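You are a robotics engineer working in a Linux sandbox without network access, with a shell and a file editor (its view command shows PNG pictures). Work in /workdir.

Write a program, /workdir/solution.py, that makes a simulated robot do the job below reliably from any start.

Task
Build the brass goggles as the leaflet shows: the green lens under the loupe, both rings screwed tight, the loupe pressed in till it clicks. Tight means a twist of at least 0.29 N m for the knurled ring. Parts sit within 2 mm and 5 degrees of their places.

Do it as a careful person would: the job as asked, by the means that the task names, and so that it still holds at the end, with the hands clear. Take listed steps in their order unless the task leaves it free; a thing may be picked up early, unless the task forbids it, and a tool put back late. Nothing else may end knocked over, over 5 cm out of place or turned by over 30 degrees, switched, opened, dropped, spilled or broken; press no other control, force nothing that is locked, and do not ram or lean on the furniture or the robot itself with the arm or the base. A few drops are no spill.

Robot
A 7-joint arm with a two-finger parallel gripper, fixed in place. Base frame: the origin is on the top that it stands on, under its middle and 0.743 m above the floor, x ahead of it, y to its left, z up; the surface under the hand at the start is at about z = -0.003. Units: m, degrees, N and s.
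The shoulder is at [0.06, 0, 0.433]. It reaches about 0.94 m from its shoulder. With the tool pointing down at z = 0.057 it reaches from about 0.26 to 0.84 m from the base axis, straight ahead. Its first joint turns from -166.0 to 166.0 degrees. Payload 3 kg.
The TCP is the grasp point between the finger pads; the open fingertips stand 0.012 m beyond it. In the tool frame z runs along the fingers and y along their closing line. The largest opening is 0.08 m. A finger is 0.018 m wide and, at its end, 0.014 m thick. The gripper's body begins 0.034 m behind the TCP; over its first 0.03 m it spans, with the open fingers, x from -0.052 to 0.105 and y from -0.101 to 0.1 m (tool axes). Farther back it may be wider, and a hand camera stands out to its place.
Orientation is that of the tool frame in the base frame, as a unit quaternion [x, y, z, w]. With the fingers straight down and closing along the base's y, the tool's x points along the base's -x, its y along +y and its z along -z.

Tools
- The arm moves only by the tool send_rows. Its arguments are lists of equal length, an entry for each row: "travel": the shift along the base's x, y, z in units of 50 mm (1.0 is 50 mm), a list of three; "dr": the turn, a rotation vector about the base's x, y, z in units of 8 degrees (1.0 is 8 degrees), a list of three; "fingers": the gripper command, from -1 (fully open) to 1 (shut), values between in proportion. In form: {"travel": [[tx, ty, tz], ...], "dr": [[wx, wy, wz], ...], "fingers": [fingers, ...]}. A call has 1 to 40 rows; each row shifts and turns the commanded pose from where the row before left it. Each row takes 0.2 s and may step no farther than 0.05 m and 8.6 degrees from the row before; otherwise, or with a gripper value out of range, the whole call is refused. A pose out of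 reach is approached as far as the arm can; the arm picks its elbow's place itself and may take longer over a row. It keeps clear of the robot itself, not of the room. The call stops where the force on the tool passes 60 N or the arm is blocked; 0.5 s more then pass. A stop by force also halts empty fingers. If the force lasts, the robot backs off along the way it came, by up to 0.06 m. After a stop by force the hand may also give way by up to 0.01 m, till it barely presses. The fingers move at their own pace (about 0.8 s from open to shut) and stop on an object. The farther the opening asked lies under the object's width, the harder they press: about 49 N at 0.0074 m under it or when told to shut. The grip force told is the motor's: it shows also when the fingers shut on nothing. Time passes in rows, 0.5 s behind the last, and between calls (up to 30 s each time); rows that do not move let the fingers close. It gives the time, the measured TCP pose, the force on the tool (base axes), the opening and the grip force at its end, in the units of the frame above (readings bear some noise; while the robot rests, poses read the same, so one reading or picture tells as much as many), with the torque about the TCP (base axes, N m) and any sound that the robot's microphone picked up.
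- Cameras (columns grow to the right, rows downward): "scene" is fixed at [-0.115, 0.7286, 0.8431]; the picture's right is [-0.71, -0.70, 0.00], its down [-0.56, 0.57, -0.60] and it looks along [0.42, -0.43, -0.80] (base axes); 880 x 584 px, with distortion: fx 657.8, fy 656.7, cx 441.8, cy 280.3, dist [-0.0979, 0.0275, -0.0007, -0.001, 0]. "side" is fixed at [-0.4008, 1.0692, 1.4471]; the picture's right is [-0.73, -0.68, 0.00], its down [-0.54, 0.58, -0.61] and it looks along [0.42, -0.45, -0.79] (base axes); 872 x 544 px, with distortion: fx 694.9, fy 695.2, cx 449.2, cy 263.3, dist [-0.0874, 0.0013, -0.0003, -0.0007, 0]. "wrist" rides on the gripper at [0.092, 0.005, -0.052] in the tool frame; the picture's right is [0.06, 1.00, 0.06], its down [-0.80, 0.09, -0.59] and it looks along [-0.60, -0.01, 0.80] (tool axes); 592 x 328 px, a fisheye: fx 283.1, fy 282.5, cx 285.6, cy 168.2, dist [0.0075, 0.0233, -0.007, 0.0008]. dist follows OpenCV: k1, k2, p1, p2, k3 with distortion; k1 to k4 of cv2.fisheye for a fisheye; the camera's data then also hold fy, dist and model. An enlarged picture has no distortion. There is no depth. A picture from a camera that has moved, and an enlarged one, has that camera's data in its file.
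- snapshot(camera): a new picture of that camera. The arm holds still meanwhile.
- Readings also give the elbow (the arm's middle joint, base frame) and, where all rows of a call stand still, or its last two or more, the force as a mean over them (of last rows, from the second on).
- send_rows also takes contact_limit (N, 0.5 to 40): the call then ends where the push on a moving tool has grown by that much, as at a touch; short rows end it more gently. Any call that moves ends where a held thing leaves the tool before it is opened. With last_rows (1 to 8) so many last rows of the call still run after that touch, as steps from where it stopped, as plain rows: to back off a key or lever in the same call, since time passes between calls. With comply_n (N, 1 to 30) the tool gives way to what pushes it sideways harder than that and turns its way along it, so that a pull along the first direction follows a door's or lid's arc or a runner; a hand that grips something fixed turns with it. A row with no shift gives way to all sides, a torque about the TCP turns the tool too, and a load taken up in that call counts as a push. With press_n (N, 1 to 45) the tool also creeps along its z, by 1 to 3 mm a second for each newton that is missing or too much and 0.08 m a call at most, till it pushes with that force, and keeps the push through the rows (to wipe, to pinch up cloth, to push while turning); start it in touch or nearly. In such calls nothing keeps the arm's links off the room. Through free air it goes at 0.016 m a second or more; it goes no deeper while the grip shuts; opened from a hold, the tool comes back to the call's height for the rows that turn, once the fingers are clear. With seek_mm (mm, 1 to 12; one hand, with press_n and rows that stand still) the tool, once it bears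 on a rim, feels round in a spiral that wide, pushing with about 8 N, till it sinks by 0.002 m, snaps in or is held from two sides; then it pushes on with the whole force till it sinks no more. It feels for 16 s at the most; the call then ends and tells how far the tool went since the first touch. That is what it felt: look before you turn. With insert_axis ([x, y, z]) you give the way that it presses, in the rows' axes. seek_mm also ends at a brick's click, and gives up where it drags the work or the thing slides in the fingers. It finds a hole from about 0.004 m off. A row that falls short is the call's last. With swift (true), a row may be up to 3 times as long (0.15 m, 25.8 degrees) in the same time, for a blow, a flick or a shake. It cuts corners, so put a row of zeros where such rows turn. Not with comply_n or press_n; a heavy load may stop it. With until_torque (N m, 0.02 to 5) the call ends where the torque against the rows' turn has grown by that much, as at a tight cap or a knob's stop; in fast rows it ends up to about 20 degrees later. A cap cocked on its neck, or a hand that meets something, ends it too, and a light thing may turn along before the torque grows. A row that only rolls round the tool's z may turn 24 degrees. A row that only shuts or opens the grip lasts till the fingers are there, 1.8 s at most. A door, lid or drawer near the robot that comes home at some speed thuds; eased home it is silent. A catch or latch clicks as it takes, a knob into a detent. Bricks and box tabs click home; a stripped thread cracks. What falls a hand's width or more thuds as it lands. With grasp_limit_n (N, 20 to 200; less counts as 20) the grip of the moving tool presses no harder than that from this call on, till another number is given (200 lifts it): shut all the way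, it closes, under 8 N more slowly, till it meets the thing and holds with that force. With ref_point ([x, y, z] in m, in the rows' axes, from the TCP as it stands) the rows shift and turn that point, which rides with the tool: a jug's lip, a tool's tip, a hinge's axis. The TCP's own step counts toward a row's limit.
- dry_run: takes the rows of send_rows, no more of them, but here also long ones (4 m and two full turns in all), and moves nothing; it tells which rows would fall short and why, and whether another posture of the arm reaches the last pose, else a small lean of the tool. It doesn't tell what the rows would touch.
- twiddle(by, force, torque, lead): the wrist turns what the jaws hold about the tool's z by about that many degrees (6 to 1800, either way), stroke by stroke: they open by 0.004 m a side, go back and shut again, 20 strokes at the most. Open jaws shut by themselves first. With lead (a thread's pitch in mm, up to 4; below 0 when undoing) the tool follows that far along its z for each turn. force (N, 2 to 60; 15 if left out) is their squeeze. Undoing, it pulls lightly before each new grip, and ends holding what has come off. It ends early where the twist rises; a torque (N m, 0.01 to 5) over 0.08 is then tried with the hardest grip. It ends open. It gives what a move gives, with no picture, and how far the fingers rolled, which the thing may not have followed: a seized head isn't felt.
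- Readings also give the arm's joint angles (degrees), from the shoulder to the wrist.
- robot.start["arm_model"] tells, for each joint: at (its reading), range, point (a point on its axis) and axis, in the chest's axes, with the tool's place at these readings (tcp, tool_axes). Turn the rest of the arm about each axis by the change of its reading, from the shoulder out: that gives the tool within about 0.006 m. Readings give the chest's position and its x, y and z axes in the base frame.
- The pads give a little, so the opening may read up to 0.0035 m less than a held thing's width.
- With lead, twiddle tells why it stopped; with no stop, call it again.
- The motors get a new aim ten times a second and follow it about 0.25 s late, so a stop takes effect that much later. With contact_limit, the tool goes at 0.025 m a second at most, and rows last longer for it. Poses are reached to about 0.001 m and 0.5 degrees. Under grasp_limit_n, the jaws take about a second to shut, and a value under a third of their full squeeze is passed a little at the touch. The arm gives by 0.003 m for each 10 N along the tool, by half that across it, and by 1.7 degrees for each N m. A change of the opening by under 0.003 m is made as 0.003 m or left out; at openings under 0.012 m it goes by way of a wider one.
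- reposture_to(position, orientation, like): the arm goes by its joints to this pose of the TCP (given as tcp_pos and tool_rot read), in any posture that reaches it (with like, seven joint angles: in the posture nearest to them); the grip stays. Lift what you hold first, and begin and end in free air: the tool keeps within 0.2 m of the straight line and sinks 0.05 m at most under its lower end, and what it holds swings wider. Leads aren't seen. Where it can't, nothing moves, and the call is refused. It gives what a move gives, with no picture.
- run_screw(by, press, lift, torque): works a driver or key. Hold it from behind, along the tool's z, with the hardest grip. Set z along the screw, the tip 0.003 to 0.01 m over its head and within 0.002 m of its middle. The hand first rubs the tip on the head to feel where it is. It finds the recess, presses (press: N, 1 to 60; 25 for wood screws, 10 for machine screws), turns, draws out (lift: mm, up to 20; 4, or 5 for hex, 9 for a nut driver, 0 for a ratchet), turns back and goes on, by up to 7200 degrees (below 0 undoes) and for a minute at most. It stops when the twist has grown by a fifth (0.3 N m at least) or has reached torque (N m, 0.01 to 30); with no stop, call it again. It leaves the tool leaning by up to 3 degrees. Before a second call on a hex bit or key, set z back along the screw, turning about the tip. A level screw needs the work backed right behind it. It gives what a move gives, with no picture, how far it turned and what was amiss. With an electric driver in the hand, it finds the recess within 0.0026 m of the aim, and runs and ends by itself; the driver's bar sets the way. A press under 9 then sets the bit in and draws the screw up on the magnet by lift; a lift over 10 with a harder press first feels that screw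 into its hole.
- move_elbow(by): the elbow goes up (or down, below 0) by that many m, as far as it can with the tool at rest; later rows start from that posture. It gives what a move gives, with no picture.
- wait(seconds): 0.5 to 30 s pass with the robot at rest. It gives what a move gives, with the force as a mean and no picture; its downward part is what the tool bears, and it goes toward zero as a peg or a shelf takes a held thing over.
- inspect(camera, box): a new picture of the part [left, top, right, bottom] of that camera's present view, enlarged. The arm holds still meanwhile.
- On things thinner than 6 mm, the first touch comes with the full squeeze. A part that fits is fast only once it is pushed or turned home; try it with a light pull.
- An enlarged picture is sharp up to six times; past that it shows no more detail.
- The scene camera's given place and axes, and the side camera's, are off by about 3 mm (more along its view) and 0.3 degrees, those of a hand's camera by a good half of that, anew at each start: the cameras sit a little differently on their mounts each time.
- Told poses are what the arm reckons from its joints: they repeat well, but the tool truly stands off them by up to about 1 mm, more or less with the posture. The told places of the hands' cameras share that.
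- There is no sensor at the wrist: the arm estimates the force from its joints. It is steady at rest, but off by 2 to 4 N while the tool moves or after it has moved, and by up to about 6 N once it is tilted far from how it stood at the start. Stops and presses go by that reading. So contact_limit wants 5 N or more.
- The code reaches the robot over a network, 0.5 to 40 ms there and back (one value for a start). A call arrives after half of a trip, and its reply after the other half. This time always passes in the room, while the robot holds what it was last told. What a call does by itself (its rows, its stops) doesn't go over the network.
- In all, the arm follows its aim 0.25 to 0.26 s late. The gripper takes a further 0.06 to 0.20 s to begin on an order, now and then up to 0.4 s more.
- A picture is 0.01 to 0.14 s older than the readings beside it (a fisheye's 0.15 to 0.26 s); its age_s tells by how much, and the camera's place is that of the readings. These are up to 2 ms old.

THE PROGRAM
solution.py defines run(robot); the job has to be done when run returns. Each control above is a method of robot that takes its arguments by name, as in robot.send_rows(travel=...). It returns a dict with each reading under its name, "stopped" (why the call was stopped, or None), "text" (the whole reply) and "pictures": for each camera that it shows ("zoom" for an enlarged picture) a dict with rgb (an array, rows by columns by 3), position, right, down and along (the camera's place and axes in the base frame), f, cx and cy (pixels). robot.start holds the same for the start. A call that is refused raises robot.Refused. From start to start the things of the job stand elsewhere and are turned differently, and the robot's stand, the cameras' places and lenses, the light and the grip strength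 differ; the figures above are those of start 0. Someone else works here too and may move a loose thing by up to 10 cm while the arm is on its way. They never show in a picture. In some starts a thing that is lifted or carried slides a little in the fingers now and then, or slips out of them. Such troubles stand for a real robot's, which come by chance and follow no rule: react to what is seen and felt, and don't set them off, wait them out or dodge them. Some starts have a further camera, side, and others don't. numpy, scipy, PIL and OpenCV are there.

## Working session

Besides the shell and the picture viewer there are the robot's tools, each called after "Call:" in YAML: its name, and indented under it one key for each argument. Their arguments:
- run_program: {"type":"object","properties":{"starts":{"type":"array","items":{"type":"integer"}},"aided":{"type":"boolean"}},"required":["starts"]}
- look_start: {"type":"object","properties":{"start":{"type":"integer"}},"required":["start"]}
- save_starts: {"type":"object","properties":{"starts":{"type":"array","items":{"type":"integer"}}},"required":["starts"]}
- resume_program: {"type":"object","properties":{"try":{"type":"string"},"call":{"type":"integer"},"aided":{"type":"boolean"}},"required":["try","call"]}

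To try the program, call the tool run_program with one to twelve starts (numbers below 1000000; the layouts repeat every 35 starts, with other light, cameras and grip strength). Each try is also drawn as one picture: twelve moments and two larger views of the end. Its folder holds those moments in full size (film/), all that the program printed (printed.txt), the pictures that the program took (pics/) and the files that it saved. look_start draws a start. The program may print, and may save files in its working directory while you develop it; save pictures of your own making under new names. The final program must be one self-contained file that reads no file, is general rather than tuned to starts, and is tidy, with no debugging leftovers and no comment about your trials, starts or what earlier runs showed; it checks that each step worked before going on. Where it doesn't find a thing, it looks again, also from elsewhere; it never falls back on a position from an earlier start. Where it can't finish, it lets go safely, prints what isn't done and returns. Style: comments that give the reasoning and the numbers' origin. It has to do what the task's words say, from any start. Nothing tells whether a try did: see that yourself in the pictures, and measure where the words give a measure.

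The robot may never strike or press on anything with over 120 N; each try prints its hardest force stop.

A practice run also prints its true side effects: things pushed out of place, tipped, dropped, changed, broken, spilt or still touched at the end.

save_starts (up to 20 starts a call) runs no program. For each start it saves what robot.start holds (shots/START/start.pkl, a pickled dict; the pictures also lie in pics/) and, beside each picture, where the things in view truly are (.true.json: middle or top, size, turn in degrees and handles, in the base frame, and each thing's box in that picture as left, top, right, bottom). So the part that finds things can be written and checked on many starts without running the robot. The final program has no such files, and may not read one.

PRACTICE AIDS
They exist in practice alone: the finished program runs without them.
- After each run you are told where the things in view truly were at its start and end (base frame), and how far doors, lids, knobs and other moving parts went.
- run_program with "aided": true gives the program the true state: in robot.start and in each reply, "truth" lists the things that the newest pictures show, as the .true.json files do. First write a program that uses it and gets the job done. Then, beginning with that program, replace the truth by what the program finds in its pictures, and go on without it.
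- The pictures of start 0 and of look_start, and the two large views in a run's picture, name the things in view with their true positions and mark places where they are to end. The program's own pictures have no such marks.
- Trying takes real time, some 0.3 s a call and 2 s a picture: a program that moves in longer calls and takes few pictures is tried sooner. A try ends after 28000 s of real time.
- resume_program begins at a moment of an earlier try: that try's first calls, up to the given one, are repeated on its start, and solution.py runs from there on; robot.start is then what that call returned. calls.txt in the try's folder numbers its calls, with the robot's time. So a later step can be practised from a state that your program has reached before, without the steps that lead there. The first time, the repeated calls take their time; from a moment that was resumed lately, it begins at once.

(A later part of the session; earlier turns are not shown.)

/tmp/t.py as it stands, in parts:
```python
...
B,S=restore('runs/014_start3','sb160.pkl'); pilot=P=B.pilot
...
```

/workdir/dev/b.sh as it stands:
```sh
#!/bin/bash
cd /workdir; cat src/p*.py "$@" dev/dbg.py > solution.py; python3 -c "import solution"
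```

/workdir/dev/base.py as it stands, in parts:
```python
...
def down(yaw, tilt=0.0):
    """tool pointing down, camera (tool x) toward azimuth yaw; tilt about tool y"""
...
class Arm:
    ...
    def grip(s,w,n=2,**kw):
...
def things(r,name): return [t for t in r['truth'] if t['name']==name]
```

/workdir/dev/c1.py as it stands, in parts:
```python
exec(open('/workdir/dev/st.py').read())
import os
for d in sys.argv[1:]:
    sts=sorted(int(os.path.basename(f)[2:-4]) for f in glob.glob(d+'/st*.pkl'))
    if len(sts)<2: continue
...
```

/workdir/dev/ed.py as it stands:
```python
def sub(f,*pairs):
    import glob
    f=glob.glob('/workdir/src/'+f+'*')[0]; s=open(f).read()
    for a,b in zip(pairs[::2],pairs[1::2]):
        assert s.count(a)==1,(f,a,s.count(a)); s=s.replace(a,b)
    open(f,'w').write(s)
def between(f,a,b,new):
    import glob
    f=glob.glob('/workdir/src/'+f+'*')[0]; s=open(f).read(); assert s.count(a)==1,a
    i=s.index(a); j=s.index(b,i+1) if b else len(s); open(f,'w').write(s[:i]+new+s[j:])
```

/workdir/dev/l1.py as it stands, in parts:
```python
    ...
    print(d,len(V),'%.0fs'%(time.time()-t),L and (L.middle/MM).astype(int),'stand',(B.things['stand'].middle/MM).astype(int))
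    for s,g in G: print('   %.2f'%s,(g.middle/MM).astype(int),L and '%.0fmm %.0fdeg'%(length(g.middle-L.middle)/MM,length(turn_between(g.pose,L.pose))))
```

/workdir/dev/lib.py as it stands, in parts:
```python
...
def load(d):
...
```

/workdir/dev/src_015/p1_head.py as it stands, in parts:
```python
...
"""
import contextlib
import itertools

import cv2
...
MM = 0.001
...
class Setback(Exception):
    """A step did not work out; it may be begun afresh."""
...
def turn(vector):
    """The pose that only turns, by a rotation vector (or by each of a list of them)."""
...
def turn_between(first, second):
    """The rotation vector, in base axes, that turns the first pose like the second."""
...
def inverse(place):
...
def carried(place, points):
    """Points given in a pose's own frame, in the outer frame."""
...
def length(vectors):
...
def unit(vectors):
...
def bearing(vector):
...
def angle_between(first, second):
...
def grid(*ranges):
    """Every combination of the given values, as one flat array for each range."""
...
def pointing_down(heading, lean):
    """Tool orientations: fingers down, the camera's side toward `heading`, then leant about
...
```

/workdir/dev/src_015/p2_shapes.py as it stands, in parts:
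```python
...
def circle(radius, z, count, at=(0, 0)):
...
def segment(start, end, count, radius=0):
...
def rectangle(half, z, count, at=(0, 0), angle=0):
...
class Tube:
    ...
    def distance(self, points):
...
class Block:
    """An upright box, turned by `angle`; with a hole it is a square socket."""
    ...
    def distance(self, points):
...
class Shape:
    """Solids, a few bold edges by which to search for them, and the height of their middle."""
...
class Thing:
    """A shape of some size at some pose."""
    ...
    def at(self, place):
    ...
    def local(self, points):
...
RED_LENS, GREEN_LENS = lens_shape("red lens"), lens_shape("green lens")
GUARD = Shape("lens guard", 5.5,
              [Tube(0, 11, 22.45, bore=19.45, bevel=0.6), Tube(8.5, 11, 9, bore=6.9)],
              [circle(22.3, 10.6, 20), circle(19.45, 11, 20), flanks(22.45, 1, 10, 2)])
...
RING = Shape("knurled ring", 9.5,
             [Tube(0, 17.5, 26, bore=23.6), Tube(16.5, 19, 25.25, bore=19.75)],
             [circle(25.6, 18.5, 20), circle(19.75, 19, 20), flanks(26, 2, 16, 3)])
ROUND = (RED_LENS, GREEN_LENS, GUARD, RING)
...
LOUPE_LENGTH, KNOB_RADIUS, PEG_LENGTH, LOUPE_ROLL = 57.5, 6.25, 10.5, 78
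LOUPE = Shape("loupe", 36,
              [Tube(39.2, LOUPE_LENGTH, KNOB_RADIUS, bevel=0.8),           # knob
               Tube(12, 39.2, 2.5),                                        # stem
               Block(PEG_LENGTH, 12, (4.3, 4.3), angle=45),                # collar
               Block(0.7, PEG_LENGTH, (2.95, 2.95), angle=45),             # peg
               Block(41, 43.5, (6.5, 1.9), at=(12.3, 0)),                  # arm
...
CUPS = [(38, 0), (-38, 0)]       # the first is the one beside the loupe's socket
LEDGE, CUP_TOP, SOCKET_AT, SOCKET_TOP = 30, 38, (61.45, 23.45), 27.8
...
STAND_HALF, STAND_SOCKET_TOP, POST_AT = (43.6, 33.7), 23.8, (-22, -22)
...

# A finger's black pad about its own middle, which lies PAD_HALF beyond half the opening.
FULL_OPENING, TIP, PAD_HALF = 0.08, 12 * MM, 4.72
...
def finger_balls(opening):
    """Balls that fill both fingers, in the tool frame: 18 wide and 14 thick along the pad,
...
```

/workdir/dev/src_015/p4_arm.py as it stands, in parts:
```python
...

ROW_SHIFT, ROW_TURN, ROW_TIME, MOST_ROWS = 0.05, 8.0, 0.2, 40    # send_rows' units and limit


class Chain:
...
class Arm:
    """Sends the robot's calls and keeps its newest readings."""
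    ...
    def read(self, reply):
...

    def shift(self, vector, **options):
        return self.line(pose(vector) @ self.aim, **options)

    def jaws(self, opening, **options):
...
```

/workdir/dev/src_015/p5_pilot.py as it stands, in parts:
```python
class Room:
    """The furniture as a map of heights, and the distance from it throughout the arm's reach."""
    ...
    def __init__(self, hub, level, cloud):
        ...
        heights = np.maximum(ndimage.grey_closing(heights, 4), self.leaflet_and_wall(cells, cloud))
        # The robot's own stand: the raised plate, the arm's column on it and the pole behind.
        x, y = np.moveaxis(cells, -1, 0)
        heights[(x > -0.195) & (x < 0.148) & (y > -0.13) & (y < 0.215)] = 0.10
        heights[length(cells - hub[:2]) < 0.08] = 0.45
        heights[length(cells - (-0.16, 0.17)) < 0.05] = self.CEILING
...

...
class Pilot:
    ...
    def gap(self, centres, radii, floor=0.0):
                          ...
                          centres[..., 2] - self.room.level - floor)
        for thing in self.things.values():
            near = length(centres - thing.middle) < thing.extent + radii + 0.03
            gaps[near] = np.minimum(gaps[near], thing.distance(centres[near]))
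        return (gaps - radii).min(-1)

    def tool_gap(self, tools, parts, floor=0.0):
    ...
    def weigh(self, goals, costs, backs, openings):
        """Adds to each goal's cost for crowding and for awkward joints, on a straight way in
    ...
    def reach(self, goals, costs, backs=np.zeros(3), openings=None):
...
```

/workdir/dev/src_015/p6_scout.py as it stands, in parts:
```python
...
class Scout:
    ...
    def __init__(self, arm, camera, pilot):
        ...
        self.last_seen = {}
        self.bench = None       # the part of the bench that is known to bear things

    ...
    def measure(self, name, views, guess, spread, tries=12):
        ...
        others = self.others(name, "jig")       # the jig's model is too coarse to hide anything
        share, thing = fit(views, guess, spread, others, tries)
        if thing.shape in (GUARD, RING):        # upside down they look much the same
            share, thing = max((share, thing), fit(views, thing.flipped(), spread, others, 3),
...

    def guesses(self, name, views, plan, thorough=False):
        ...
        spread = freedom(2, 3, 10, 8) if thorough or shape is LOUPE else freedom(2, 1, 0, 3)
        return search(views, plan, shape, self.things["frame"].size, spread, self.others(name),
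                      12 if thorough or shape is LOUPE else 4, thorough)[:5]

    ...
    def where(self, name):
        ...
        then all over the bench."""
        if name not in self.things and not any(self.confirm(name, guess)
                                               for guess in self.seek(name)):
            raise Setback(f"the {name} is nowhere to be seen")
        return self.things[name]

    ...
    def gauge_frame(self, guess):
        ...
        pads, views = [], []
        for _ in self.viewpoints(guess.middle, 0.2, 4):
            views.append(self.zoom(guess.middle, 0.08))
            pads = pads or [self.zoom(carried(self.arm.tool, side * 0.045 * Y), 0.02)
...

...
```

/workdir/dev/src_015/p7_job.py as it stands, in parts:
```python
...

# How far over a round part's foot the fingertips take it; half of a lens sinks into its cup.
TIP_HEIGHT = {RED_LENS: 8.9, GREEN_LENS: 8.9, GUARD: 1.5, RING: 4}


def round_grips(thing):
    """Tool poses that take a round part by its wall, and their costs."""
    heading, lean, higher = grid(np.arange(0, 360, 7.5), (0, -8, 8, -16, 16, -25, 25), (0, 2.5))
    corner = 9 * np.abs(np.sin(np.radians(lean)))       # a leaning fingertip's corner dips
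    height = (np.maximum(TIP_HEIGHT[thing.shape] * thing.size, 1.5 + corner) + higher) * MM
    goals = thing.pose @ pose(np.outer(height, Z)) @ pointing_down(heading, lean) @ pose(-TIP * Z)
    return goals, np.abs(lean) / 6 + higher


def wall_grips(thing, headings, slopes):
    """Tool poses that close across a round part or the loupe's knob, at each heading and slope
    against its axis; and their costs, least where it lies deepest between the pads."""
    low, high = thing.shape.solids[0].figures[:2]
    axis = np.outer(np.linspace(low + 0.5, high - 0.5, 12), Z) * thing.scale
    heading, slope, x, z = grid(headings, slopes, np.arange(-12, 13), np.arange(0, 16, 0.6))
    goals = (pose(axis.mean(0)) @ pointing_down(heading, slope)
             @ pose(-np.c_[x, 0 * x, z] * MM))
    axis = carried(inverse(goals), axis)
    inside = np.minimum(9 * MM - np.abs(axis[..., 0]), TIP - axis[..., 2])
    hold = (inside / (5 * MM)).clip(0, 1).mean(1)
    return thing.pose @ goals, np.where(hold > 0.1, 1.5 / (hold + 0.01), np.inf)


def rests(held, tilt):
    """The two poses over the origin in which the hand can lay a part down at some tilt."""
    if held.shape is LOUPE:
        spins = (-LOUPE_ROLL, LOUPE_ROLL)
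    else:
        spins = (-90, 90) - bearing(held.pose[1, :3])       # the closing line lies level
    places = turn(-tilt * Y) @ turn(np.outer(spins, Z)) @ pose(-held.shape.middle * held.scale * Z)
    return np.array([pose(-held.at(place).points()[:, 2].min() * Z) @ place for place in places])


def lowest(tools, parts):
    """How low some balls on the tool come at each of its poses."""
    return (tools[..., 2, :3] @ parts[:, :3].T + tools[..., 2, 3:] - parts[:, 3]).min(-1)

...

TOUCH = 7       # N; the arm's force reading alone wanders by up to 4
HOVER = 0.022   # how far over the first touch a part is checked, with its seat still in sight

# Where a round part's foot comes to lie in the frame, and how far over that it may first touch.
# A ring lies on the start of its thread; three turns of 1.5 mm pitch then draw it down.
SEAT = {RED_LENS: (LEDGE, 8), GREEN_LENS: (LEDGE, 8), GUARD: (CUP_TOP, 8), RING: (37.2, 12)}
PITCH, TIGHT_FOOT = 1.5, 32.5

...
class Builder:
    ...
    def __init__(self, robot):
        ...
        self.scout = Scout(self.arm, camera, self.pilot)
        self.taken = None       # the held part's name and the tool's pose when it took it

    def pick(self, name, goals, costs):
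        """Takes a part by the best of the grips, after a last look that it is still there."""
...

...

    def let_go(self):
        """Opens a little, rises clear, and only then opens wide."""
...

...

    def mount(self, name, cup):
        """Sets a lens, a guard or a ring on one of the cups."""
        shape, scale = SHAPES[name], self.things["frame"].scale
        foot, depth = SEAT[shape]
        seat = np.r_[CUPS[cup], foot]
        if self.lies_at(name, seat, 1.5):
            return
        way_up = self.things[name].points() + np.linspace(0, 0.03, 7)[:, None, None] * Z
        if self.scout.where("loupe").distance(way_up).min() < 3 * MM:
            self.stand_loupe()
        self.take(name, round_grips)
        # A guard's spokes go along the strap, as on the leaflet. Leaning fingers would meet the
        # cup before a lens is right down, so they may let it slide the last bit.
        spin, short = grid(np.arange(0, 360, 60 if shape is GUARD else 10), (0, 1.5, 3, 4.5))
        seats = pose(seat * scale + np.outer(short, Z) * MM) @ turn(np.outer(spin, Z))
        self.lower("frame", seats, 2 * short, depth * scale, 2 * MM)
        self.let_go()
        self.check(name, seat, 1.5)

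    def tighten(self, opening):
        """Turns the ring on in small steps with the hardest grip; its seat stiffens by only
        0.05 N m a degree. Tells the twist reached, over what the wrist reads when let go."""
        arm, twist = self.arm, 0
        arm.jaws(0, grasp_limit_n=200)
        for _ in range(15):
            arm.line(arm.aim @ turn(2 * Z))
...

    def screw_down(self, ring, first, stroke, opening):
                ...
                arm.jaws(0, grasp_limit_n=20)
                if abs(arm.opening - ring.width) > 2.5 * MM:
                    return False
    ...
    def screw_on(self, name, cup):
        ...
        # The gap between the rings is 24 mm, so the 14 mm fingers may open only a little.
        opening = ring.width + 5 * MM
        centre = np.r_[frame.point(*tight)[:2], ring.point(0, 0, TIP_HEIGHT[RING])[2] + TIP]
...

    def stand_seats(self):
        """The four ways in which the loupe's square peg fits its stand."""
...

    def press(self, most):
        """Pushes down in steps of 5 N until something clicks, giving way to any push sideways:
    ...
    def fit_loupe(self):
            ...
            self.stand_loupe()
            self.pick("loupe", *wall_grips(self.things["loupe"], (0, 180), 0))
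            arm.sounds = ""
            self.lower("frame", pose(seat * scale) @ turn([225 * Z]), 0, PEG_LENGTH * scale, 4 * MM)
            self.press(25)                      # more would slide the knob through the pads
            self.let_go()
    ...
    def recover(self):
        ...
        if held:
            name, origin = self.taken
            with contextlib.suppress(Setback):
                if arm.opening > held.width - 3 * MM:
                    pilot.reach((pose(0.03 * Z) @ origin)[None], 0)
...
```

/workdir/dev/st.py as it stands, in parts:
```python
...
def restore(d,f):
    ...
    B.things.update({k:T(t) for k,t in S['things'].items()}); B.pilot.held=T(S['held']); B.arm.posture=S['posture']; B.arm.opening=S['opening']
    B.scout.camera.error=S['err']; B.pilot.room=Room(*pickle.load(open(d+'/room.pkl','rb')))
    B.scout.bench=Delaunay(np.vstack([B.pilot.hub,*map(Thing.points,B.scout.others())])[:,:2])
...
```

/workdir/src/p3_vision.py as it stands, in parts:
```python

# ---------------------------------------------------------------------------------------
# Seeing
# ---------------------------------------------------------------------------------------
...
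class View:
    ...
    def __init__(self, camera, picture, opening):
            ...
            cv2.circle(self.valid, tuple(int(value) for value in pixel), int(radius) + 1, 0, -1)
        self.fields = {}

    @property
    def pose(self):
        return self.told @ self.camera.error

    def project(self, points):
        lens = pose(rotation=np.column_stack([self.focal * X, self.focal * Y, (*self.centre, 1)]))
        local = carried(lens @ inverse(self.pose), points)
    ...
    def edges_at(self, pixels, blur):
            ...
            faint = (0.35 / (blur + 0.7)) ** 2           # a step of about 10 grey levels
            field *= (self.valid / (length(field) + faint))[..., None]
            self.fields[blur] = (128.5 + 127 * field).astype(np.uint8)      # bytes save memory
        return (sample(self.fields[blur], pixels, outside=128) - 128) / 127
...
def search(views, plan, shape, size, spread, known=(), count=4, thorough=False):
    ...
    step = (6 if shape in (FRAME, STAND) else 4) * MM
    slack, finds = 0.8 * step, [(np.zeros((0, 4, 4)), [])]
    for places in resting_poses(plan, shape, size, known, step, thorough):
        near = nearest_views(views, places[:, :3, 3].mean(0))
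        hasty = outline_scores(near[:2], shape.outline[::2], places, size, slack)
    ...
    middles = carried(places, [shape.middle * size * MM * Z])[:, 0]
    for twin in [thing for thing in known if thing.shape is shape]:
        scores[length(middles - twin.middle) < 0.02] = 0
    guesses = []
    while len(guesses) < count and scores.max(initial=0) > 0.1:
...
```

View /workdir/my/m.png

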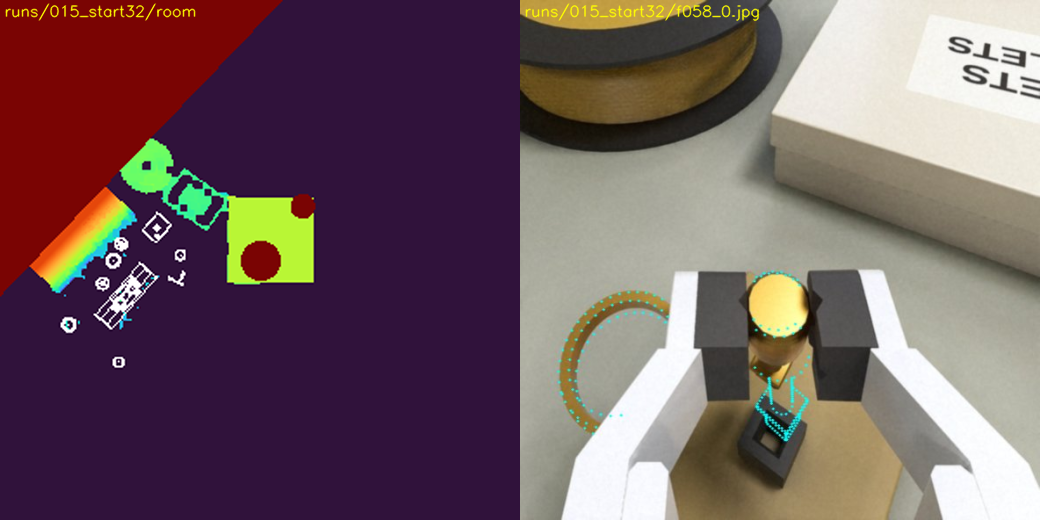

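```bash
cd /workdir && cat > dev/r1.py <<'E'
exec(open('/workdir/dev/st.py').read())
import os
ims=[]
for d in sys.argv[1:]:
    hub,level,cloud=pickle.load(open(d+'/room.pkl','rb'))
    sts=sorted(int(os.path.basename(f)[2:-4]) for f in glob.glob(d+'/st*.pkl')); S=pickle.load(open(d+'/st%d.pkl'%sts[1],'rb'))
    cloud=cloud[cloud[:,2]>level+.022]
    n=cKDTree(cloud).query_ball_point(cloud,.02,return_length=True)
    c=S['things']['frame'][1][:3,3]; im=np.zeros((450,450,3),np.uint8)
    px=lambda p:((p-c)[:,:2]/.0022+225).astype(int).clip(0,449).T
    for nm,P,s in S['things'].values(): im[tuple(px(Thing(ALL[nm],P,s).points()))]=90
    for m,col in ((n>=20,(0,200,0)),((n<20)&(n>=10),(0,255,255)),(n<10,(60,60,255))):
        for i,j in px(cloud[m]).T: im[i:i+2,j:j+2]=col
    cv2.putText(im,d[-2:],(2,14),0,.5,(0,255,255),1); im[0]=im[:,0]=255; ims.append(im)
cv2.imwrite('my/m.png',np.vstack([np.hstack(ims[i:i+3]) for i in range(0,len(ims),3)]))
E
python3 dev/r1.py runs/015_start{1,2,16,25,32,33}
```

```text
(no output)
```

View /workdir/my/m.png

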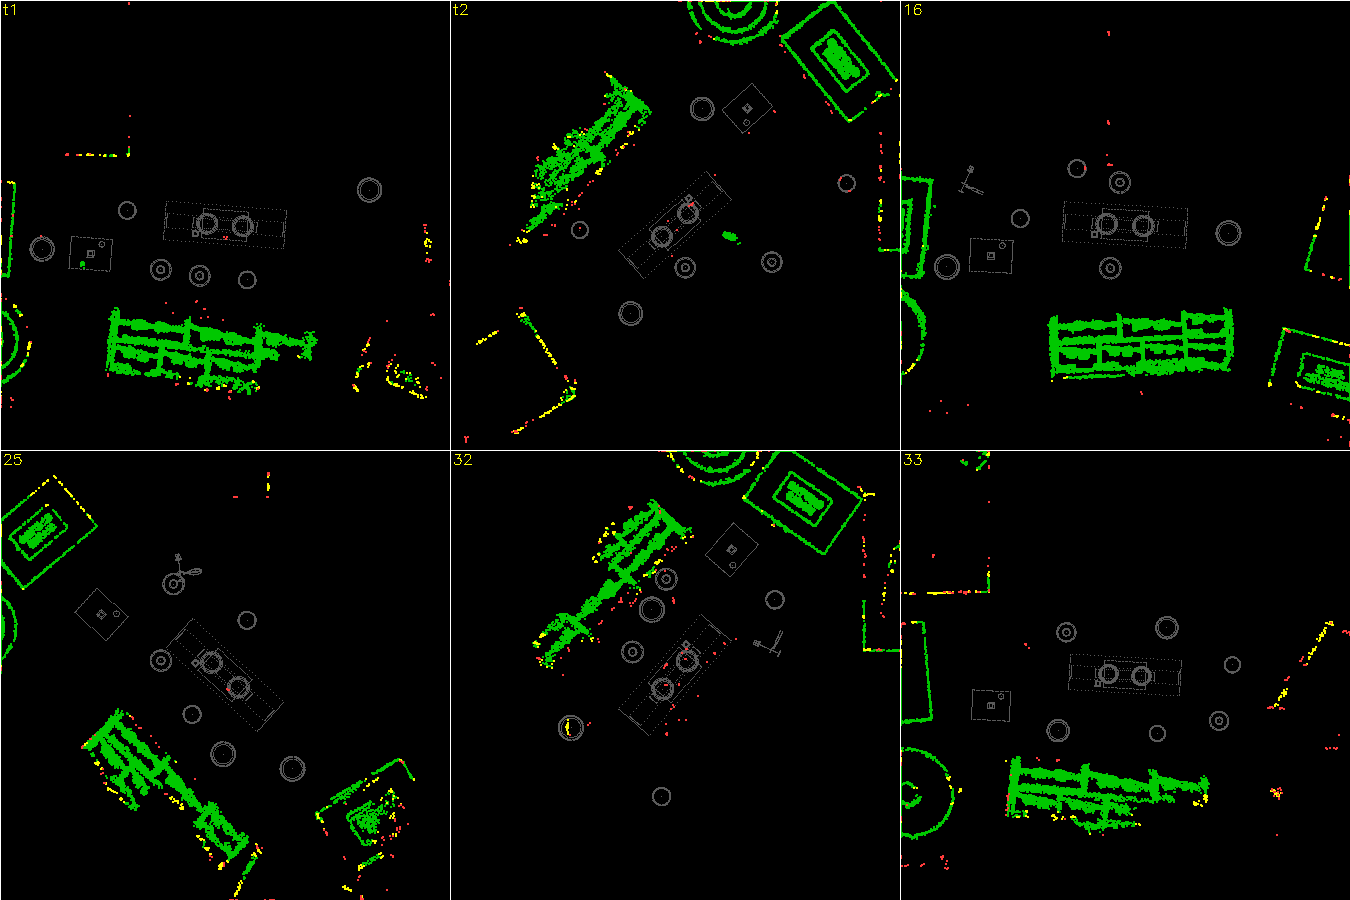

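```bash
cd /workdir && python3 - <<'E'
exec(open('/workdir/dev/ed.py').read())
sub('p1',"import contextlib\n","import contextlib\nimport copy\n")
# ---- shapes
sub('p2','''    @property
    def width(self):
        """Across a part's first solid, which is the one that the fingers take."""
        return 2 * self.shape.solids[0].figures[2] * self.scale

''','','''# A finger's black pad''','''# The raised plate that the robot is bolted to, in the base frame.
PLATE = Thing(Shape("plate", 51, [Block(0, 102, (173, 175))], [rectangle((173, 175), 102, 5)]),
              pose((-0.027, 0.044, 0)), 1)

# A finger's black pad''')
# ---- vision
sub('p3','''        self.fields = {}

    @property''','''        self.fields, self.from_known = {}, np.inf

    def without(self, things):
        """A copy in which these things' edges don't count, so that no other can borrow them."""
        view, drawn = copy.copy(self), np.zeros_like(self.valid)
        for thing in things:
            _, _, pixels, normals = visible_edges(self, thing, ())
            along = normals[:, ::-1] * (1, -1) * 2 * MM * self.pixels_per_metre(thing.middle)
            dashes = np.stack([pixels - along, pixels + along], 1).round().astype(np.int32)
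            cv2.polylines(drawn, list(dashes), False, 1)
        view.fields, view.from_known = {}, cells_from(drawn > 0).clip(0, 255).astype(np.uint8)
        return view

    @property''',
'''            field *= (self.valid / (length(field) + faint))[..., None]
''','''            counted = self.valid * (self.from_known > 1.5 * blur + 1)
            field *= (counted / (length(field) + faint))[..., None]
''',
'''    slack, finds = 0.8 * step, [(np.zeros((0, 4, 4)), [])]
''','''    slack, finds = 0.8 * step, [(np.zeros((0, 4, 4)), [])]
    views = [view.without(known) for view in views]
''',
'''    for twin in [thing for thing in known if thing.shape is shape]:
        scores[length(middles - twin.middle) < 0.02] = 0
''','')
# ---- arm
sub('p4','''    def shift(self''','''    def feel(self, goal, speed):
        """Moves toward a pose until something is in the way; tells how far short the tool stays."""
        if not self.line(goal, speed, contact_limit=TOUCH):
            # The arm draws back from a touch by some 2 mm, so it is eased up to it again.
            way = (goal - self.aim)[:3, 3]
            self.shift(unit(way) * min(length(way), 2.5 * MM))
            self.line(self.tool)
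        return length((goal - self.tool)[:3, 3])

    def shift(self''',
'''units and limit
''','''units and limit
TOUCH = 7       # N; the arm's force reading alone wanders by up to 4
''')
# ---- pilot
sub('p5','''        # The robot's own stand: the raised plate, the arm's column on it and the pole behind.
        x, y = np.moveaxis(cells, -1, 0)
        heights[(x > -0.195) & (x < 0.148) & (y > -0.13) & (y < 0.215)] = 0.10
''','''        # On the robot's own plate stand the arm's column and, behind it, a pole.
''','''        for thing in self.things.values():
            near''','''        for thing in (PLATE, *self.things.values()):
            near''')
# ---- scout
sub('p6','''        self.bench = None ''','''        self.cloud = None       # points on the edges of the furniture
        self.bench = None ''',
'''        share, thing = fit(views, guess, spread, others, tries)
''','''        if self.pilot.held:
            others.append(self.pilot.held.at(self.arm.tool @ self.pilot.held.pose))
        share, thing = fit(views, guess, spread, others, tries)
''',
'''        if name not in self.things and not any(self.confirm(name, guess)
                                               for guess in self.seek(name)):
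            raise Setback(f"the {name} is nowhere to be seen")
''','''        if name not in self.things:
            if not any(self.confirm(name, guess) for guess in self.seek(name)):
                raise Setback(f"the {name} is nowhere to be seen")
            self.map_room(self.cloud, self.pilot.room.level)
''',
'''        for thing in self.things.values():
            cloud = cloud[thing.distance(cloud) > 15 * MM]
        self.pilot.room = Room(self.pilot.hub, level, cloud)
''','''        """Maps the furniture. Points over the known things are left out, and so are the thinly
        strewn false points that gather round them."""
        known = np.vstack([self.pilot.hub] + [np.vstack([thing.middle, thing.points()])
                                              for thing in self.others()])
        away = cKDTree(known[:, :2]).query(cloud[:, :2])[0]
        company = cKDTree(cloud).query_ball_point(cloud, 0.02, return_length=True)
        self.cloud = cloud[(away > np.where(company < 12, 0.06, 0.012))
                           & (PLATE.distance(cloud) > 0.02)]
        self.pilot.room = Room(self.pilot.hub, level, self.cloud)
''',
'''        for _ in self.viewpoints(guess.middle, 0.2, 4):
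            views''','''        # Only views from different distances tell the frame's size from the camera's tilt.
        for _ in itertools.chain(*(self.viewpoints(guess.middle, far, 3) for far in (0.34, 0.17))):
            views''')
# ---- grips
between('p7','# How far over a round','# ---------------------------------------------------------------------------------------\n# The job','''# How far over a round part's foot the fingertips take it; half of a lens sinks into its cup.
TIP_HEIGHT = {RED_LENS: 8.9, GREEN_LENS: 8.9, GUARD: 2, RING: 4}


class Pinch:
    """Two opposite sides of a part for the pads to close on, in the part's own frame and mm:
    their distance, the point midway, the possible closing lines, and points of each side."""

    def __init__(self, across, centre, lines, sides):
        self.across, self.centre, self.lines = across, centre, lines
        self.sides = np.array(sides)[..., :3]

    def width(self, thing):
        return self.across * thing.scale


def wall(shape):
    """The pinch across a round part, or across the loupe's knob."""
    low, high, radius = shape.solids[0].figures[:3]
    return Pinch(2 * radius, (low + high) / 2 * Z, circle(1, 0, 24)[:, :3],
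                 [segment(low * Z, high * Z, 12)])


# The loupe's lens is in the way of a finger that leans over its knob. From the knob's back to
# the far rim of the lens, though, it can be taken at any lean; and its lens, which stands on
# edge when it lies, can nearly always be reached by its two faces.
SPAN = Pinch(49.6, (18.9, 0, 42), turn(np.outer(np.add.outer((0, 180), (-12, 0, 12)), Z))[:, :3, 0],
             [segment((0, 0, 39.2), (0, 0, 48), 8), segment((31.1, 0, 39.6), (31.1, 0, 44.6), 8)])
FACES = Pinch(5, (31.1, 0, 42.1), np.array([Z, -Z]), [circle(11.9, 42.1, 24, (31.1, 0))])


def round_grips(thing):
    """Tool poses that take an upright round part by its wall, and their costs."""
    heading, lean, higher = grid(np.arange(0, 360, 7.5), np.arange(-32, 33, 8), (0, 2.5))
    corner = 9 * np.abs(np.sin(np.radians(lean)))       # a leaning fingertip's corner dips
    height = (np.maximum(TIP_HEIGHT[thing.shape] * thing.size, 1.5 + corner) + higher) * MM
    goals = thing.pose @ pose(np.outer(height, Z)) @ pointing_down(heading, lean) @ pose(-TIP * Z)
    return goals, np.abs(lean) / 6 + higher


def lowest(tools, parts):
    """How low some balls on the tool come at each of its poses."""
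    return (tools[..., 2, :3] @ parts[:, :3].T + tools[..., 2, 3:] - parts[:, 3]).min(-1)


def rests(held, tilt):
    """The two poses over the origin in which the hand can lay a part down at some tilt."""
    if held.shape is LOUPE:
        spins = (-LOUPE_ROLL, LOUPE_ROLL)
    else:
        spins = (-90, 90) - bearing(held.pose[1, :3])       # the closing line lies level
    places = turn(-tilt * Y) @ turn(np.outer(spins, Z)) @ pose(-held.shape.middle * held.scale * Z)
    return np.array([pose(-held.at(place).points()[:, 2].min() * Z) @ place for place in places])


def turning_grips(pilot, thing, pinch, tilt, height=0.0):
    """Grips by which a part, however it lies, can be set down with its axis at some tilt,
    `height` over the bench. For each direction of the fingers the grip with room that has the
    part deepest between the pads is kept; the shallower that is, the more it costs."""
    fingers = np.vstack([finger_balls(pinch.width(thing) + more * MM) for more in (2, 9)])
    fingers = fingers[fingers[:, 2] > -15 * MM] + (0, 0, 0, 1.2 * MM)
    parts = np.vstack([fingers, pilot.hand + (0, 0, 0, 3 * MM)])
    lines = pinch.lines @ thing.pose[:3, :3].T
    offsets = np.column_stack(grid(np.arange(-12, 13), 0, np.arange(-3, 18, 0.6))) * MM
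    grips, costs = [thing.pose], [np.inf]
    for line, lean in itertools.product(lines[np.abs(lines[:, 2]) < 0.45], range(-64, 65, 4)):
        level = unit(np.cross(Z, line))
        centred = (pose(thing.point(*pinch.centre), np.c_[level, line, np.cross(level, line)])
                   @ turn(lean * Y))
        held = thing.at(inverse(centred) @ thing.pose)
        x, _, z = np.moveaxis(carried(held.pose, pinch.sides * held.scale)
                              + offsets[:, None, None], -1, 0) / MM
        hold = (np.minimum(9 - np.abs(x), 9 - np.abs(z - 3)) / 5).clip(0, 1).mean(2).min(1)
        tools = centred @ pose(-offsets)
        laid = (rests(held, tilt) @ inverse(held.pose))[:, None] @ pose(-offsets)
        fits = ((hold > 0.1) & (lowest(laid, parts).max(0) > -height)
                & (lowest(tools, parts) > pilot.room.level))
        fits[fits] = pilot.tool_gap(tools[fits], fingers) > 0
        if fits.any():
            grips.append(tools[(fits * hold).argmax()])
            costs.append(1.5 / (fits * hold).max())
    return np.array(grips), np.array(costs)


''')
sub('p7','''TOUCH = 7       # N; the arm's force reading alone wanders by up to 4
''','','''        self.taken = None       # the held part's name and the tool's pose when it took it''','''        self.taken = None       # the held part's name, its width, and where the tool took it''')
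between('p7','    def pick(self','    def let_go(','''    def pick(self, name, pinch, goals, costs):
        """Takes a part by the best of the grips, after a last look that it is still there."""
        arm, thing = self.arm, self.things[name]
        width, backs = pinch.width(thing), -0.065 * goals[:, :3, 2]
        index = self.pilot.reach(goals, costs, backs, (width + 2 * MM, width + 9 * MM))
        view = self.scout.zoom(thing.middle, 0.045)
        if not self.scout.measure(name, [view], thing, freedom(3, 1, 1, thing.shape is LOUPE)):
            self.scout.lose(name, thing)
            raise Setback(f"the {name} is no longer where it was")
        seen = self.things[name]
        if length(seen.middle - thing.middle) > 6 * MM or abs(seen.tilt - thing.tilt) > 5:
            raise Setback(f"the {name} has shifted")
        goal = pose(seen.middle - thing.middle) @ goals[index]
        arm.jaws(width + 9 * MM)
        if (not arm.line(pose(backs[index] / 8) @ goal, contact_limit=TOUCH)
                or arm.feel(goal, 0.008) > 2.5 * MM):
            self.scout.lose(name, seen)
            raise Setback(f"the fingers met something on their way to the {name}")
        arm.jaws(0, grasp_limit_n=200 if thing.shape is LOUPE else 35)
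        if abs(arm.opening - width) > 2.5 * MM:
            self.scout.lose(name, seen)
            raise Setback(f"the fingers missed the {name}")
        self.taken = name, width, goal
        self.pilot.held = seen.at(inverse(goal) @ self.things.pop(name).pose)
        # An upright part may sit in something, so it is drawn out along its axis.
        arm.shift(0.04 * (seen.pose[:3, 2] if seen.tilt < 20 else Z), speed=0.04)
        self.measure_held()

    def take(self, name, pinch, grips_for):
        """Picks a part; one that lies so that no grip has room is first laid out better."""
        for _ in range(4):
            with contextlib.suppress(NoRoom):
                return self.pick(name, pinch, *grips_for(self.scout.where(name)))
            self.lay_out(name)
        raise Setback(f"the {name} does not come to lie right")

    def lay_out(self, name):
        """Moves a part to a clear spot, and turns it as near upright as the hand can. That is
        by a quarter turn at most, so one that is upside down goes by way of its edge."""
        thing = self.scout.where(name)
        if thing.shape is LOUPE:
            ways = [(pinch, 90) for pinch in (FACES, SPAN, wall(LOUPE))]
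        else:
            ways = [(wall(thing.shape), tilt) for tilt in (0, 90, 97, 180)]
        for pinch, tilt in ways:
            with contextlib.suppress(NoRoom):
                self.pick(name, pinch, *turning_grips(self.pilot, thing, pinch, tilt))
                break
        else:
            raise Setback(f"the hand cannot get at the {name}")
        spots, costs = self.scout.clear_spots()
        spot, heading, way = grid(range(len(spots)), np.arange(0, 360, 20), (0, 1))
        places = pose(spots[spot]) @ turn(np.outer(heading, Z)) @ rests(self.pilot.held, tilt)[way]
        # A little chance keeps a part from being laid down in the same awkward way twice.
        self.lower(None, places, costs[spot] + 2 * RANDOM.random(len(spot)), 0, 3 * MM)
        self.let_go()
        self.scout.look_again(name)

    def measure_held(self):
        """Sees how the part lies in the fingers now; it may have slid."""
        held = self.pilot.held
        guess, loupe = held.at(self.arm.tool @ held.pose), held.shape is LOUPE
        view = self.scout.zoom(guess.middle, 0.055 if loupe else 0.04)
        for spread in (freedom(2, 2, 4, 4 * loupe), freedom(4, 4, 10, 10 * loupe)):
            share, seen = fit([view], guess, spread, tries=16)
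            if share > FOUND:
                self.pilot.held = seen.at(inverse(view.tool) @ seen.pose)
                return
        raise Setback(f"the {self.taken[0]} is not in the fingers as it was taken")

    def lower(self, base, seats, costs, depth, allowance):
        """Lowers the held part into the best of the seats. It may touch `depth` above the seat
        and must get within `allowance` of it. The part and the thing that it goes onto, its
        base, are measured from one pose of the arm, so that the arm's own errors cancel."""
        arm, pilot, scout = self.arm, self.pilot, self.scout
        for _ in range(5):
            planned = seats @ inverse(pilot.held.pose)
            index = pilot.reach(planned, costs, (depth + HOVER) * Z)
            if base:
                before, point = self.things[base], seats[index, :3, 3]
                scout.measure(base, [scout.zoom(point, 0.05)], before, freedom(1, 0.5, 0, 0.5))
                seats = pose(self.things[base].point(*before.local(point)) - point) @ seats
            self.measure_held()
            goal = seats[index] @ inverse(pilot.held.pose)
            if (length((goal - planned[index])[:3, 3]) > 4 * MM
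                    or length(turn_between(goal, planned[index])) > 4):
                continue
            if (arm.line(pose((depth + 3 * MM) * Z) @ goal, contact_limit=TOUCH)
                    and arm.feel(pose(-MM * Z) @ goal, 0.008) < allowance + MM):
                return
            arm.line(pose((depth + HOVER) * Z) @ goal, 0.03)
        raise Setback(f"the {self.taken[0]} does not go into its seat")

''')
between('p7','    def mount(self','    def tighten(','''    def mount(self, name, cup):
        """Sets a lens, a guard or a ring on one of the cups."""
        shape, frame = SHAPES[name], self.things["frame"]
        foot, depth, allowance = SEAT[shape]
        seat = np.r_[CUPS[cup], foot]
        if self.lies_at(name, seat, 1.5):
            return
        way_up = self.things[name].points() + np.linspace(0, 0.03, 7)[:, None, None] * Z
        if "loupe" in self.things and self.things["loupe"].distance(way_up).min() < 3 * MM:
            self.stand_loupe()
        self.take(name, wall(shape), round_grips)
        # A part has to pass over the one beneath it, which has a little play on its cup.
        base = STACKS[cup][STACKS[cup].index(name) - 1]
        point = frame.point(*seat)
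        if base != "frame":
            point[:2] = self.things[base].middle[:2]
        # A guard's spokes go along the strap, as on the leaflet. Leaning fingers would meet the
        # cup before a lens is right down, so they may let it slide the last bit.
        spin, short = grid(np.arange(0, 360, 60 if shape is GUARD else 10), (0, 1.5, 3, 4.5))
        seats = pose(point + np.outer(short, Z) * MM, frame.pose[:3, :3]) @ turn(np.outer(spin, Z))
        self.lower(base, seats, 2 * short, depth * frame.scale, allowance * MM)
        self.let_go()
        self.check(name, seat, 1.5)

''')
sub('p7','''# Where a round part's foot comes to lie in the frame, and how far over that it may first touch.
# A ring lies on the start of its thread; three turns of 1.5 mm pitch then draw it down.
SEAT = {RED_LENS: (LEDGE, 8), GREEN_LENS: (LEDGE, 8), GUARD: (CUP_TOP, 8), RING: (37.2, 12)}
''','''# What goes on each cup, from the bottom up.
STACKS = [("frame", "green lens", "first guard", "first ring"),
          ("frame", "red lens", "second guard", "second ring")]

# Where a round part's foot comes to lie in the frame, how far over that it may first touch, and
# how near it must be before it is let go (mm). A ring comes to lie on the start of its thread,
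# near which it is never lifted again, for it would take the frame along. Three turns of 1.5 mm
# pitch then draw it down.
SEAT = {RED_LENS: (LEDGE, 8, 3), GREEN_LENS: (LEDGE, 8, 3), GUARD: (CUP_TOP, 8, 3),
        RING: (37.2, 12, 6)}
''',
'''abs(arm.opening - ring.width) > 2.5''','''abs(arm.opening - wall(RING).width(ring)) > 2.5''',
'''opening = ring.width + 5 * MM''','''opening = wall(RING).width(ring) + 5 * MM''',
'''            name, origin = self.taken
''','''            name, width, origin = self.taken
''','''held.width - 3 * MM''','''width - 3 * MM''',
'''            self.pick("loupe", *wall_grips(self.things["loupe"], (0, 180), 0))
            arm.sounds = ""
            self.lower("frame", pose(seat * scale) @ turn([225 * Z]), 0, PEG_LENGTH * scale, 4 * MM)
''','''            seats = self.things["frame"].pose @ pose(seat * scale) @ turn([225 * Z])
            self.pick("loupe", wall(LOUPE), *self.plugging_grips(wall(LOUPE), seats, 8))
            arm.sounds = ""
            self.lower("frame", seats, 0, PEG_LENGTH * scale, 5 * MM)
''')
between('p7','    def stand_seats(','    def press(','''    def plugging_grips(self, pinch, seats, easy_lean):
        """Grips on the loupe, costed also by how well it can then be plugged into one of the
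        seats: with room for the arm, with little lean, and not seen end-on by the camera."""
        loupe, pilot = self.things["loupe"], self.pilot
        grips, costs = turning_grips(pilot, loupe, pinch, 0, seats[0, 2, 3] - pilot.room.level)
        axes = loupe.pose[:3, 2] @ grips[:, :3, :3]
        costs += ((angle_between(axes, -Z) / easy_lean) ** 2
                  + 8 * (axes @ unit(self.scout.camera.mount[:3, 3])) ** 4)
        return grips, np.min([pilot.weigh(seat @ inverse(loupe.pose) @ grips, costs, 0.033 * Z,
                                          [pinch.width(loupe) + more for more in (0, 0.01)])[0]
                              for seat in seats], 0)

    def stand_loupe(self):
        """The loupe lies on its side, but must be held from above to go into the frame; its
        stand holds it upright while the hand changes its grip."""
        if self.scout.where("loupe").tilt < 25:
            return
        stand = self.scout.where("stand")
        seats = (stand.pose @ pose((STAND_SOCKET_TOP - PEG_LENGTH) * stand.scale * Z)
                 @ turn(np.outer((45, 135, 225, 315), Z)))      # the square peg fits four ways
        self.take("loupe", SPAN, lambda _: self.plugging_grips(SPAN, seats, 45))
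        self.lower("stand", seats, 0, PEG_LENGTH * stand.scale, 4 * MM)
        self.let_go()
        if self.scout.look_again("loupe").tilt > 25:
            raise Setback("the loupe does not stand in its stand")

''')
E
cat > dev/t2.py <<'E'
# offline feasibility of every pick in the state after the survey
exec(open('/workdir/dev/st.py').read())
import os
for d in sys.argv[1:]:
    sts=sorted(int(os.path.basename(f)[2:-4]) for f in glob.glob(d+'/st*.pkl'))
    B,S=restore(d,'st%d.pkl'%sts[1]); P=B.pilot
    if 'loupe' not in B.things:
        for n in sts[2:]:
            t=pickle.load(open(d+'/st%d.pkl'%n,'rb'))['things'].get('loupe')
            if t: B.things['loupe']=Thing(LOUPE,t[1],t[2]); break
    B.scout.map_room(pickle.load(open(d+'/room.pkl','rb'))[2],P.room.level)
    o=[]
    def w(pinch,t,g,c):
        c=P.weigh(g,c,-.065*g[:,:3,2],(pinch.width(t)+2*MM,pinch.width(t)+9*MM))[0]; i=c.argmin()
        return '%d/%.0f/%.0f'%(np.isfinite(c).sum(),c[i],np.degrees(np.arcsin(g[i,2,0])))
    for k,t in B.things.items():
        if t.shape in ROUND: o.append(w(wall(t.shape),t,*round_grips(t)))
    if 'loupe' in B.things:
        t=B.things['loupe']; stand=B.things['stand']; t0=time.time()
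        seats = (stand.pose @ pose((STAND_SOCKET_TOP - PEG_LENGTH) * stand.scale * Z) @ turn(np.outer((45, 135, 225, 315), Z)))
        o+=['tilt%.0f'%t.tilt,'span',w(SPAN,t,*B.plugging_grips(SPAN,seats,45)),'faces',w(FACES,t,*turning_grips(P,t,FACES,90)),'%.0fs'%(time.time()-t0)]
    print(d[5:],*o)
E
python3 dev/t2.py runs/015_start{1,2,7,16,20} > /tmp/a.txt 2>&1 & python3 dev/t2.py runs/015_start{25,31,32,33} > /tmp/b.txt 2>&1; wait; cat /tmp/a.txt /tmp/b.txt
sed -i 's/for s,g in G: print/for s,g in G[:3]: print/' dev/l1.py
python3 dev/l1.py runs/015_start{1,2,3,7,16} > /tmp/a.txt 2>&1 & python3 dev/l1.py runs/015_start{20,25,31,32,33} > /tmp/b.txt 2>&1; wait; cat /tmp/a.txt /tmp/b.txt | tr -s ' ' | tr '\n' ' ' | sed 's/runs/\n/g'
```

```text
015_start1 160/3/0 160/4/0 160/5/0 116/4/0 160/3/0 160/3/0 tilt90 span 0/inf/37 faces 0/inf/37 13s
015_start2 85/6/-8 156/5/0 160/3/0 160/4/0 160/3/0 160/3/0 tilt90 span 0/inf/12 faces 0/inf/12 18s
015_start7 159/4/0 160/4/0 160/5/0 158/4/0 160/3/0 160/3/0 tilt77 span 0/inf/12 faces 0/inf/12 18s
015_start16 160/5/0 160/3/0 160/4/0 145/5/8 2/11/-16 160/4/0 tilt90 span 0/inf/13 faces 0/inf/13 5s
015_start20 160/4/0 160/4/0 160/4/0 32/7/-16 160/3/0 158/4/0 tilt68 span 0/inf/-11 faces 0/inf/-11 5s
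015_start25 160/4/0 160/4/0 160/5/0 151/5/0 160/4/0 160/3/-0 tilt73 span 0/inf/-5 faces 0/inf/-5 12s
015_start31 160/4/0 160/4/0 160/4/0 93/6/0 160/4/0 38/10/-16 tilt69 span 0/inf/-12 faces 0/inf/-12 15s
015_start32 160/4/0 160/4/0 143/4/0 0/inf/-32 160/4/0 89/6/-8 tilt90 span 0/inf/12 faces 0/inf/12 12s
015_start33 160/4/0 30/5/8 160/3/0 160/4/0 160/3/0 1/7/16 tilt90 span 0/inf/12 faces 0/inf/12 10s

/015_start1 14 16s None stand [367 133 13]  0.35 [397 73 3] None  0.33 [513 771 7] None  0.32 [412 101 4] None 
/015_start2 18 22s None stand [-165 -419 11]  0.49 [ 131 -439 0] None  0.36 [ 118 -443 -2] None  0.28 [ 624 -542 -3] None 
/015_start3 14 24s None stand [352 194 9]  0.38 [367 514 -6] None  0.32 [490 813 -9] None  0.26 [614 46 -9] None 
/015_start7 14 9s [397 207 11] stand [379 237 13]  0.36 [454 861 5] 657mm 179deg  0.34 [397 206 8] 3mm 11deg  0.32 [396 192 11] 15mm 173deg 
/015_start16 18 14s [ 184 -442 6] stand [ 346 -385 21]  0.50 [ 184 -443 3] 3mm 4deg  0.41 [579 526 11] 1047mm 167deg  0.39 [ 205 -437 1] 22mm 153deg 
/015_start20 14 14s [451 229 14] stand [415 188 17]  0.42 [450 225 13] 4mm 7deg  0.31 [546 804 6] 583mm 64deg  0.28 [747 858 10] 696mm 74deg 
/015_start25 18 8s [310 23 10] stand [ 406 -149 16]  0.37 [310 21 6] 5mm 40deg  0.33 [321 33 3] 17mm 164deg  0.33 [917 216 5] 637mm 138deg 
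/015_start31 18 7s [ 257 -204 10] stand [ 298 -178 15]  0.47 [ 257 -202 17] 7mm 6deg  0.32 [ 247 -189 12] 18mm 179deg  0.24 [ 382 -518 3] 338mm 160deg 
/015_start32 18 38s [ 145 -336 6] stand [ -73 -420 20]  0.52 [ 142 -336 9] 4mm 20deg  0.39 [ 139 -318 3] 19mm 167deg  0.32 [ 528 -285 5] 387mm 23deg 
/015_start33 14 10s None stand [399 221 12]  0.46 [297 308 -2] None  0.36 [577 861 0] None  0.34 [579 853 -1] None 
```

```bash
cd /workdir && python3 - <<'E'
exec(open('/workdir/dev/ed.py').read())
sub('p7','for more in (2, 9)])','for more in (3.5, 9)])','(width + 2 * MM, width + 9 * MM)','(width + 3.5 * MM, width + 9 * MM)')
sub('p6','''        return search(views, plan, shape, self.things["frame"].size, spread, self.others(name),
                      12 if thorough or shape is LOUPE else 4, thorough)[:5]''','''        guesses = search(views, plan, shape, self.things["frame"].size, spread, self.others(name),
                         12 if thorough or shape is LOUPE else 4, thorough)
        return [guess for guess in guesses if length(guess[1].middle - self.pilot.hub) < REACH][:5]''')
E
sed -i 's/width(t)+2\*MM/width(t)+3.5*MM/' dev/t2.py
python3 dev/t2.py runs/015_start{1,2,7,16,20} > /tmp/a.txt 2>&1 & python3 dev/t2.py runs/015_start{25,31,32,33} > /tmp/b.txt 2>&1; wait; cat /tmp/a.txt /tmp/b.txt
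```

```text
015_start1 160/2/0 160/3/0 160/4/0 118/3/0 160/3/0 160/3/0 tilt90 span 0/inf/37 faces 33/9/-24 14s
015_start2 85/5/-8 156/5/0 160/2/0 160/3/0 160/2/0 160/3/0 tilt90 span 10/12/48 faces 31/9/0 19s
015_start7 159/3/0 160/3/0 160/4/0 158/4/0 160/2/0 160/3/0 tilt77 span 18/13/32 faces 0/inf/12 18s
015_start16 160/4/0 160/3/0 160/4/0 145/4/8 2/10/-16 160/3/0 tilt90 span 0/inf/13 faces 34/9/4 5s
015_start20 160/3/0 160/3/0 160/3/0 32/6/-16 160/2/0 158/3/0 tilt68 span 20/9/27 faces 0/inf/-11 5s
015_start25 160/3/0 160/4/0 160/4/0 151/4/0 160/3/0 160/3/-0 tilt73 span 23/9/32 faces 46/10/19 12s
015_start31 160/3/0 160/3/0 160/3/0 93/5/0 160/3/0 38/10/-16 tilt69 span 6/15/12 faces 0/inf/-12 15s
015_start32 160/3/0 160/3/0 143/3/0 0/inf/-32 160/3/0 89/5/-8 tilt90 span 12/11/40 faces 54/9/-20 12s
015_start33 160/3/0 33/4/8 160/2/0 160/3/0 160/3/0 1/7/16 tilt90 span 5/13/44 faces 39/9/-20 9s
```

```bash
cd /workdir && cat > /tmp/c.py <<'E'
exec(open('/workdir/dev/t2.py').read())
g,c=turning_grips(P,t,SPAN,0,.014); c2=B.plugging_grips(SPAN,seats,45)[1]
hg=P.tool_gap(g,P.hand)/MM
sg=np.array([P.tool_gap(s@inverse(t.pose)@g,P.hand)/MM for s in seats]).T
for i in range(1,len(g)): print('lean %.0f roll %.0f cost %.1f %.1f gap %.0f'%(np.degrees(np.arcsin(g[i,2,0])),np.degrees(np.arcsin(g[i,2,1])),c[i],c2[i],hg[i]),sg[i].round())
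E
python3 /tmp/c.py runs/015_start16 | head -40
```

```text
015_start16 160/4/0 160/3/0 160/4/0 145/4/8 2/10/-16 160/3/0 tilt90 span 0/inf/13 faces 34/9/4 6s
lean 36 roll 1 cost 6.7 inf gap -12 [-14.   6.   2. -14.]
lean 40 roll 1 cost 7.0 12.6 gap -12 [ 6. 17.  3. -3.]
lean 44 roll 1 cost 7.2 11.3 gap -13 [25. 22.  5.  3.]
lean 48 roll 1 cost 7.1 10.2 gap -16 [34. 26. 12.  2.]
lean 52 roll 1 cost 7.6 9.6 gap -20 [43. 29. 19.  4.]
lean 56 roll 1 cost 12.9 14.4 gap -22 [47. 28. 23.  6.]
lean -32 roll -1 cost 6.7 17.9 gap -11 [-29.  16.  36.  26.]
lean -28 roll -1 cost 6.1 17.5 gap -11 [-43.  14.  36.  21.]
lean -24 roll -1 cost 5.4 17.0 gap -12 [-49.  10.  29.  12.]
lean -20 roll -1 cost 4.5 16.2 gap -10 [-53.  10.  25.   4.]
lean -16 roll -1 cost 4.1 15.8 gap -9 [-54.   9.  22.  -6.]
lean -12 roll -1 cost 3.3 15.8 gap -8 [-54.   7.  13. -20.]
lean -8 roll -1 cost 2.8 16.5 gap -7 [-54.   6.   5. -33.]
lean -4 roll -1 cost 2.4 inf gap -6 [-54.  -5.  -3. -44.]
lean 0 roll -1 cost 2.1 inf gap -4 [-54. -19. -11. -54.]
```

```bash
cd /workdir && python3 - <<'E'
exec(open('/workdir/dev/ed.py').read())
between('p7','    def build(self','        for index, (_, step','''    def steps(self):
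        """The leaflet's steps in order, each as (title, method, its arguments)."""
        return [("find the kit", self.survey),
                ("set the green lens in its cup", self.mount, "green lens", 0),
                ("set the red lens in its cup", self.mount, "red lens", 1),
                ("put a guard over the green lens", self.mount, "first guard", 0),
                ("put a guard over the red lens", self.mount, "second guard", 1),
                ("screw a ring over the green lens", self.screw_on, "first ring", 0),
                ("screw a ring over the red lens", self.screw_on, "second ring", 1),
                ("click the loupe in", self.fit_loupe),
                ("take the hand away", self.withdraw)]

    def build(self):
        """Takes the steps one by one; a step that keeps failing ends the job."""
        steps = self.steps()
''')
E
cat > dev/x2.py <<'E'

_steps=Builder.steps
Builder.steps=lambda self:[s for i,s in enumerate(_steps(self)) if i in (0,7,8)]
E
dev/b.sh dev/x2.py
```

```text
(no output)
```

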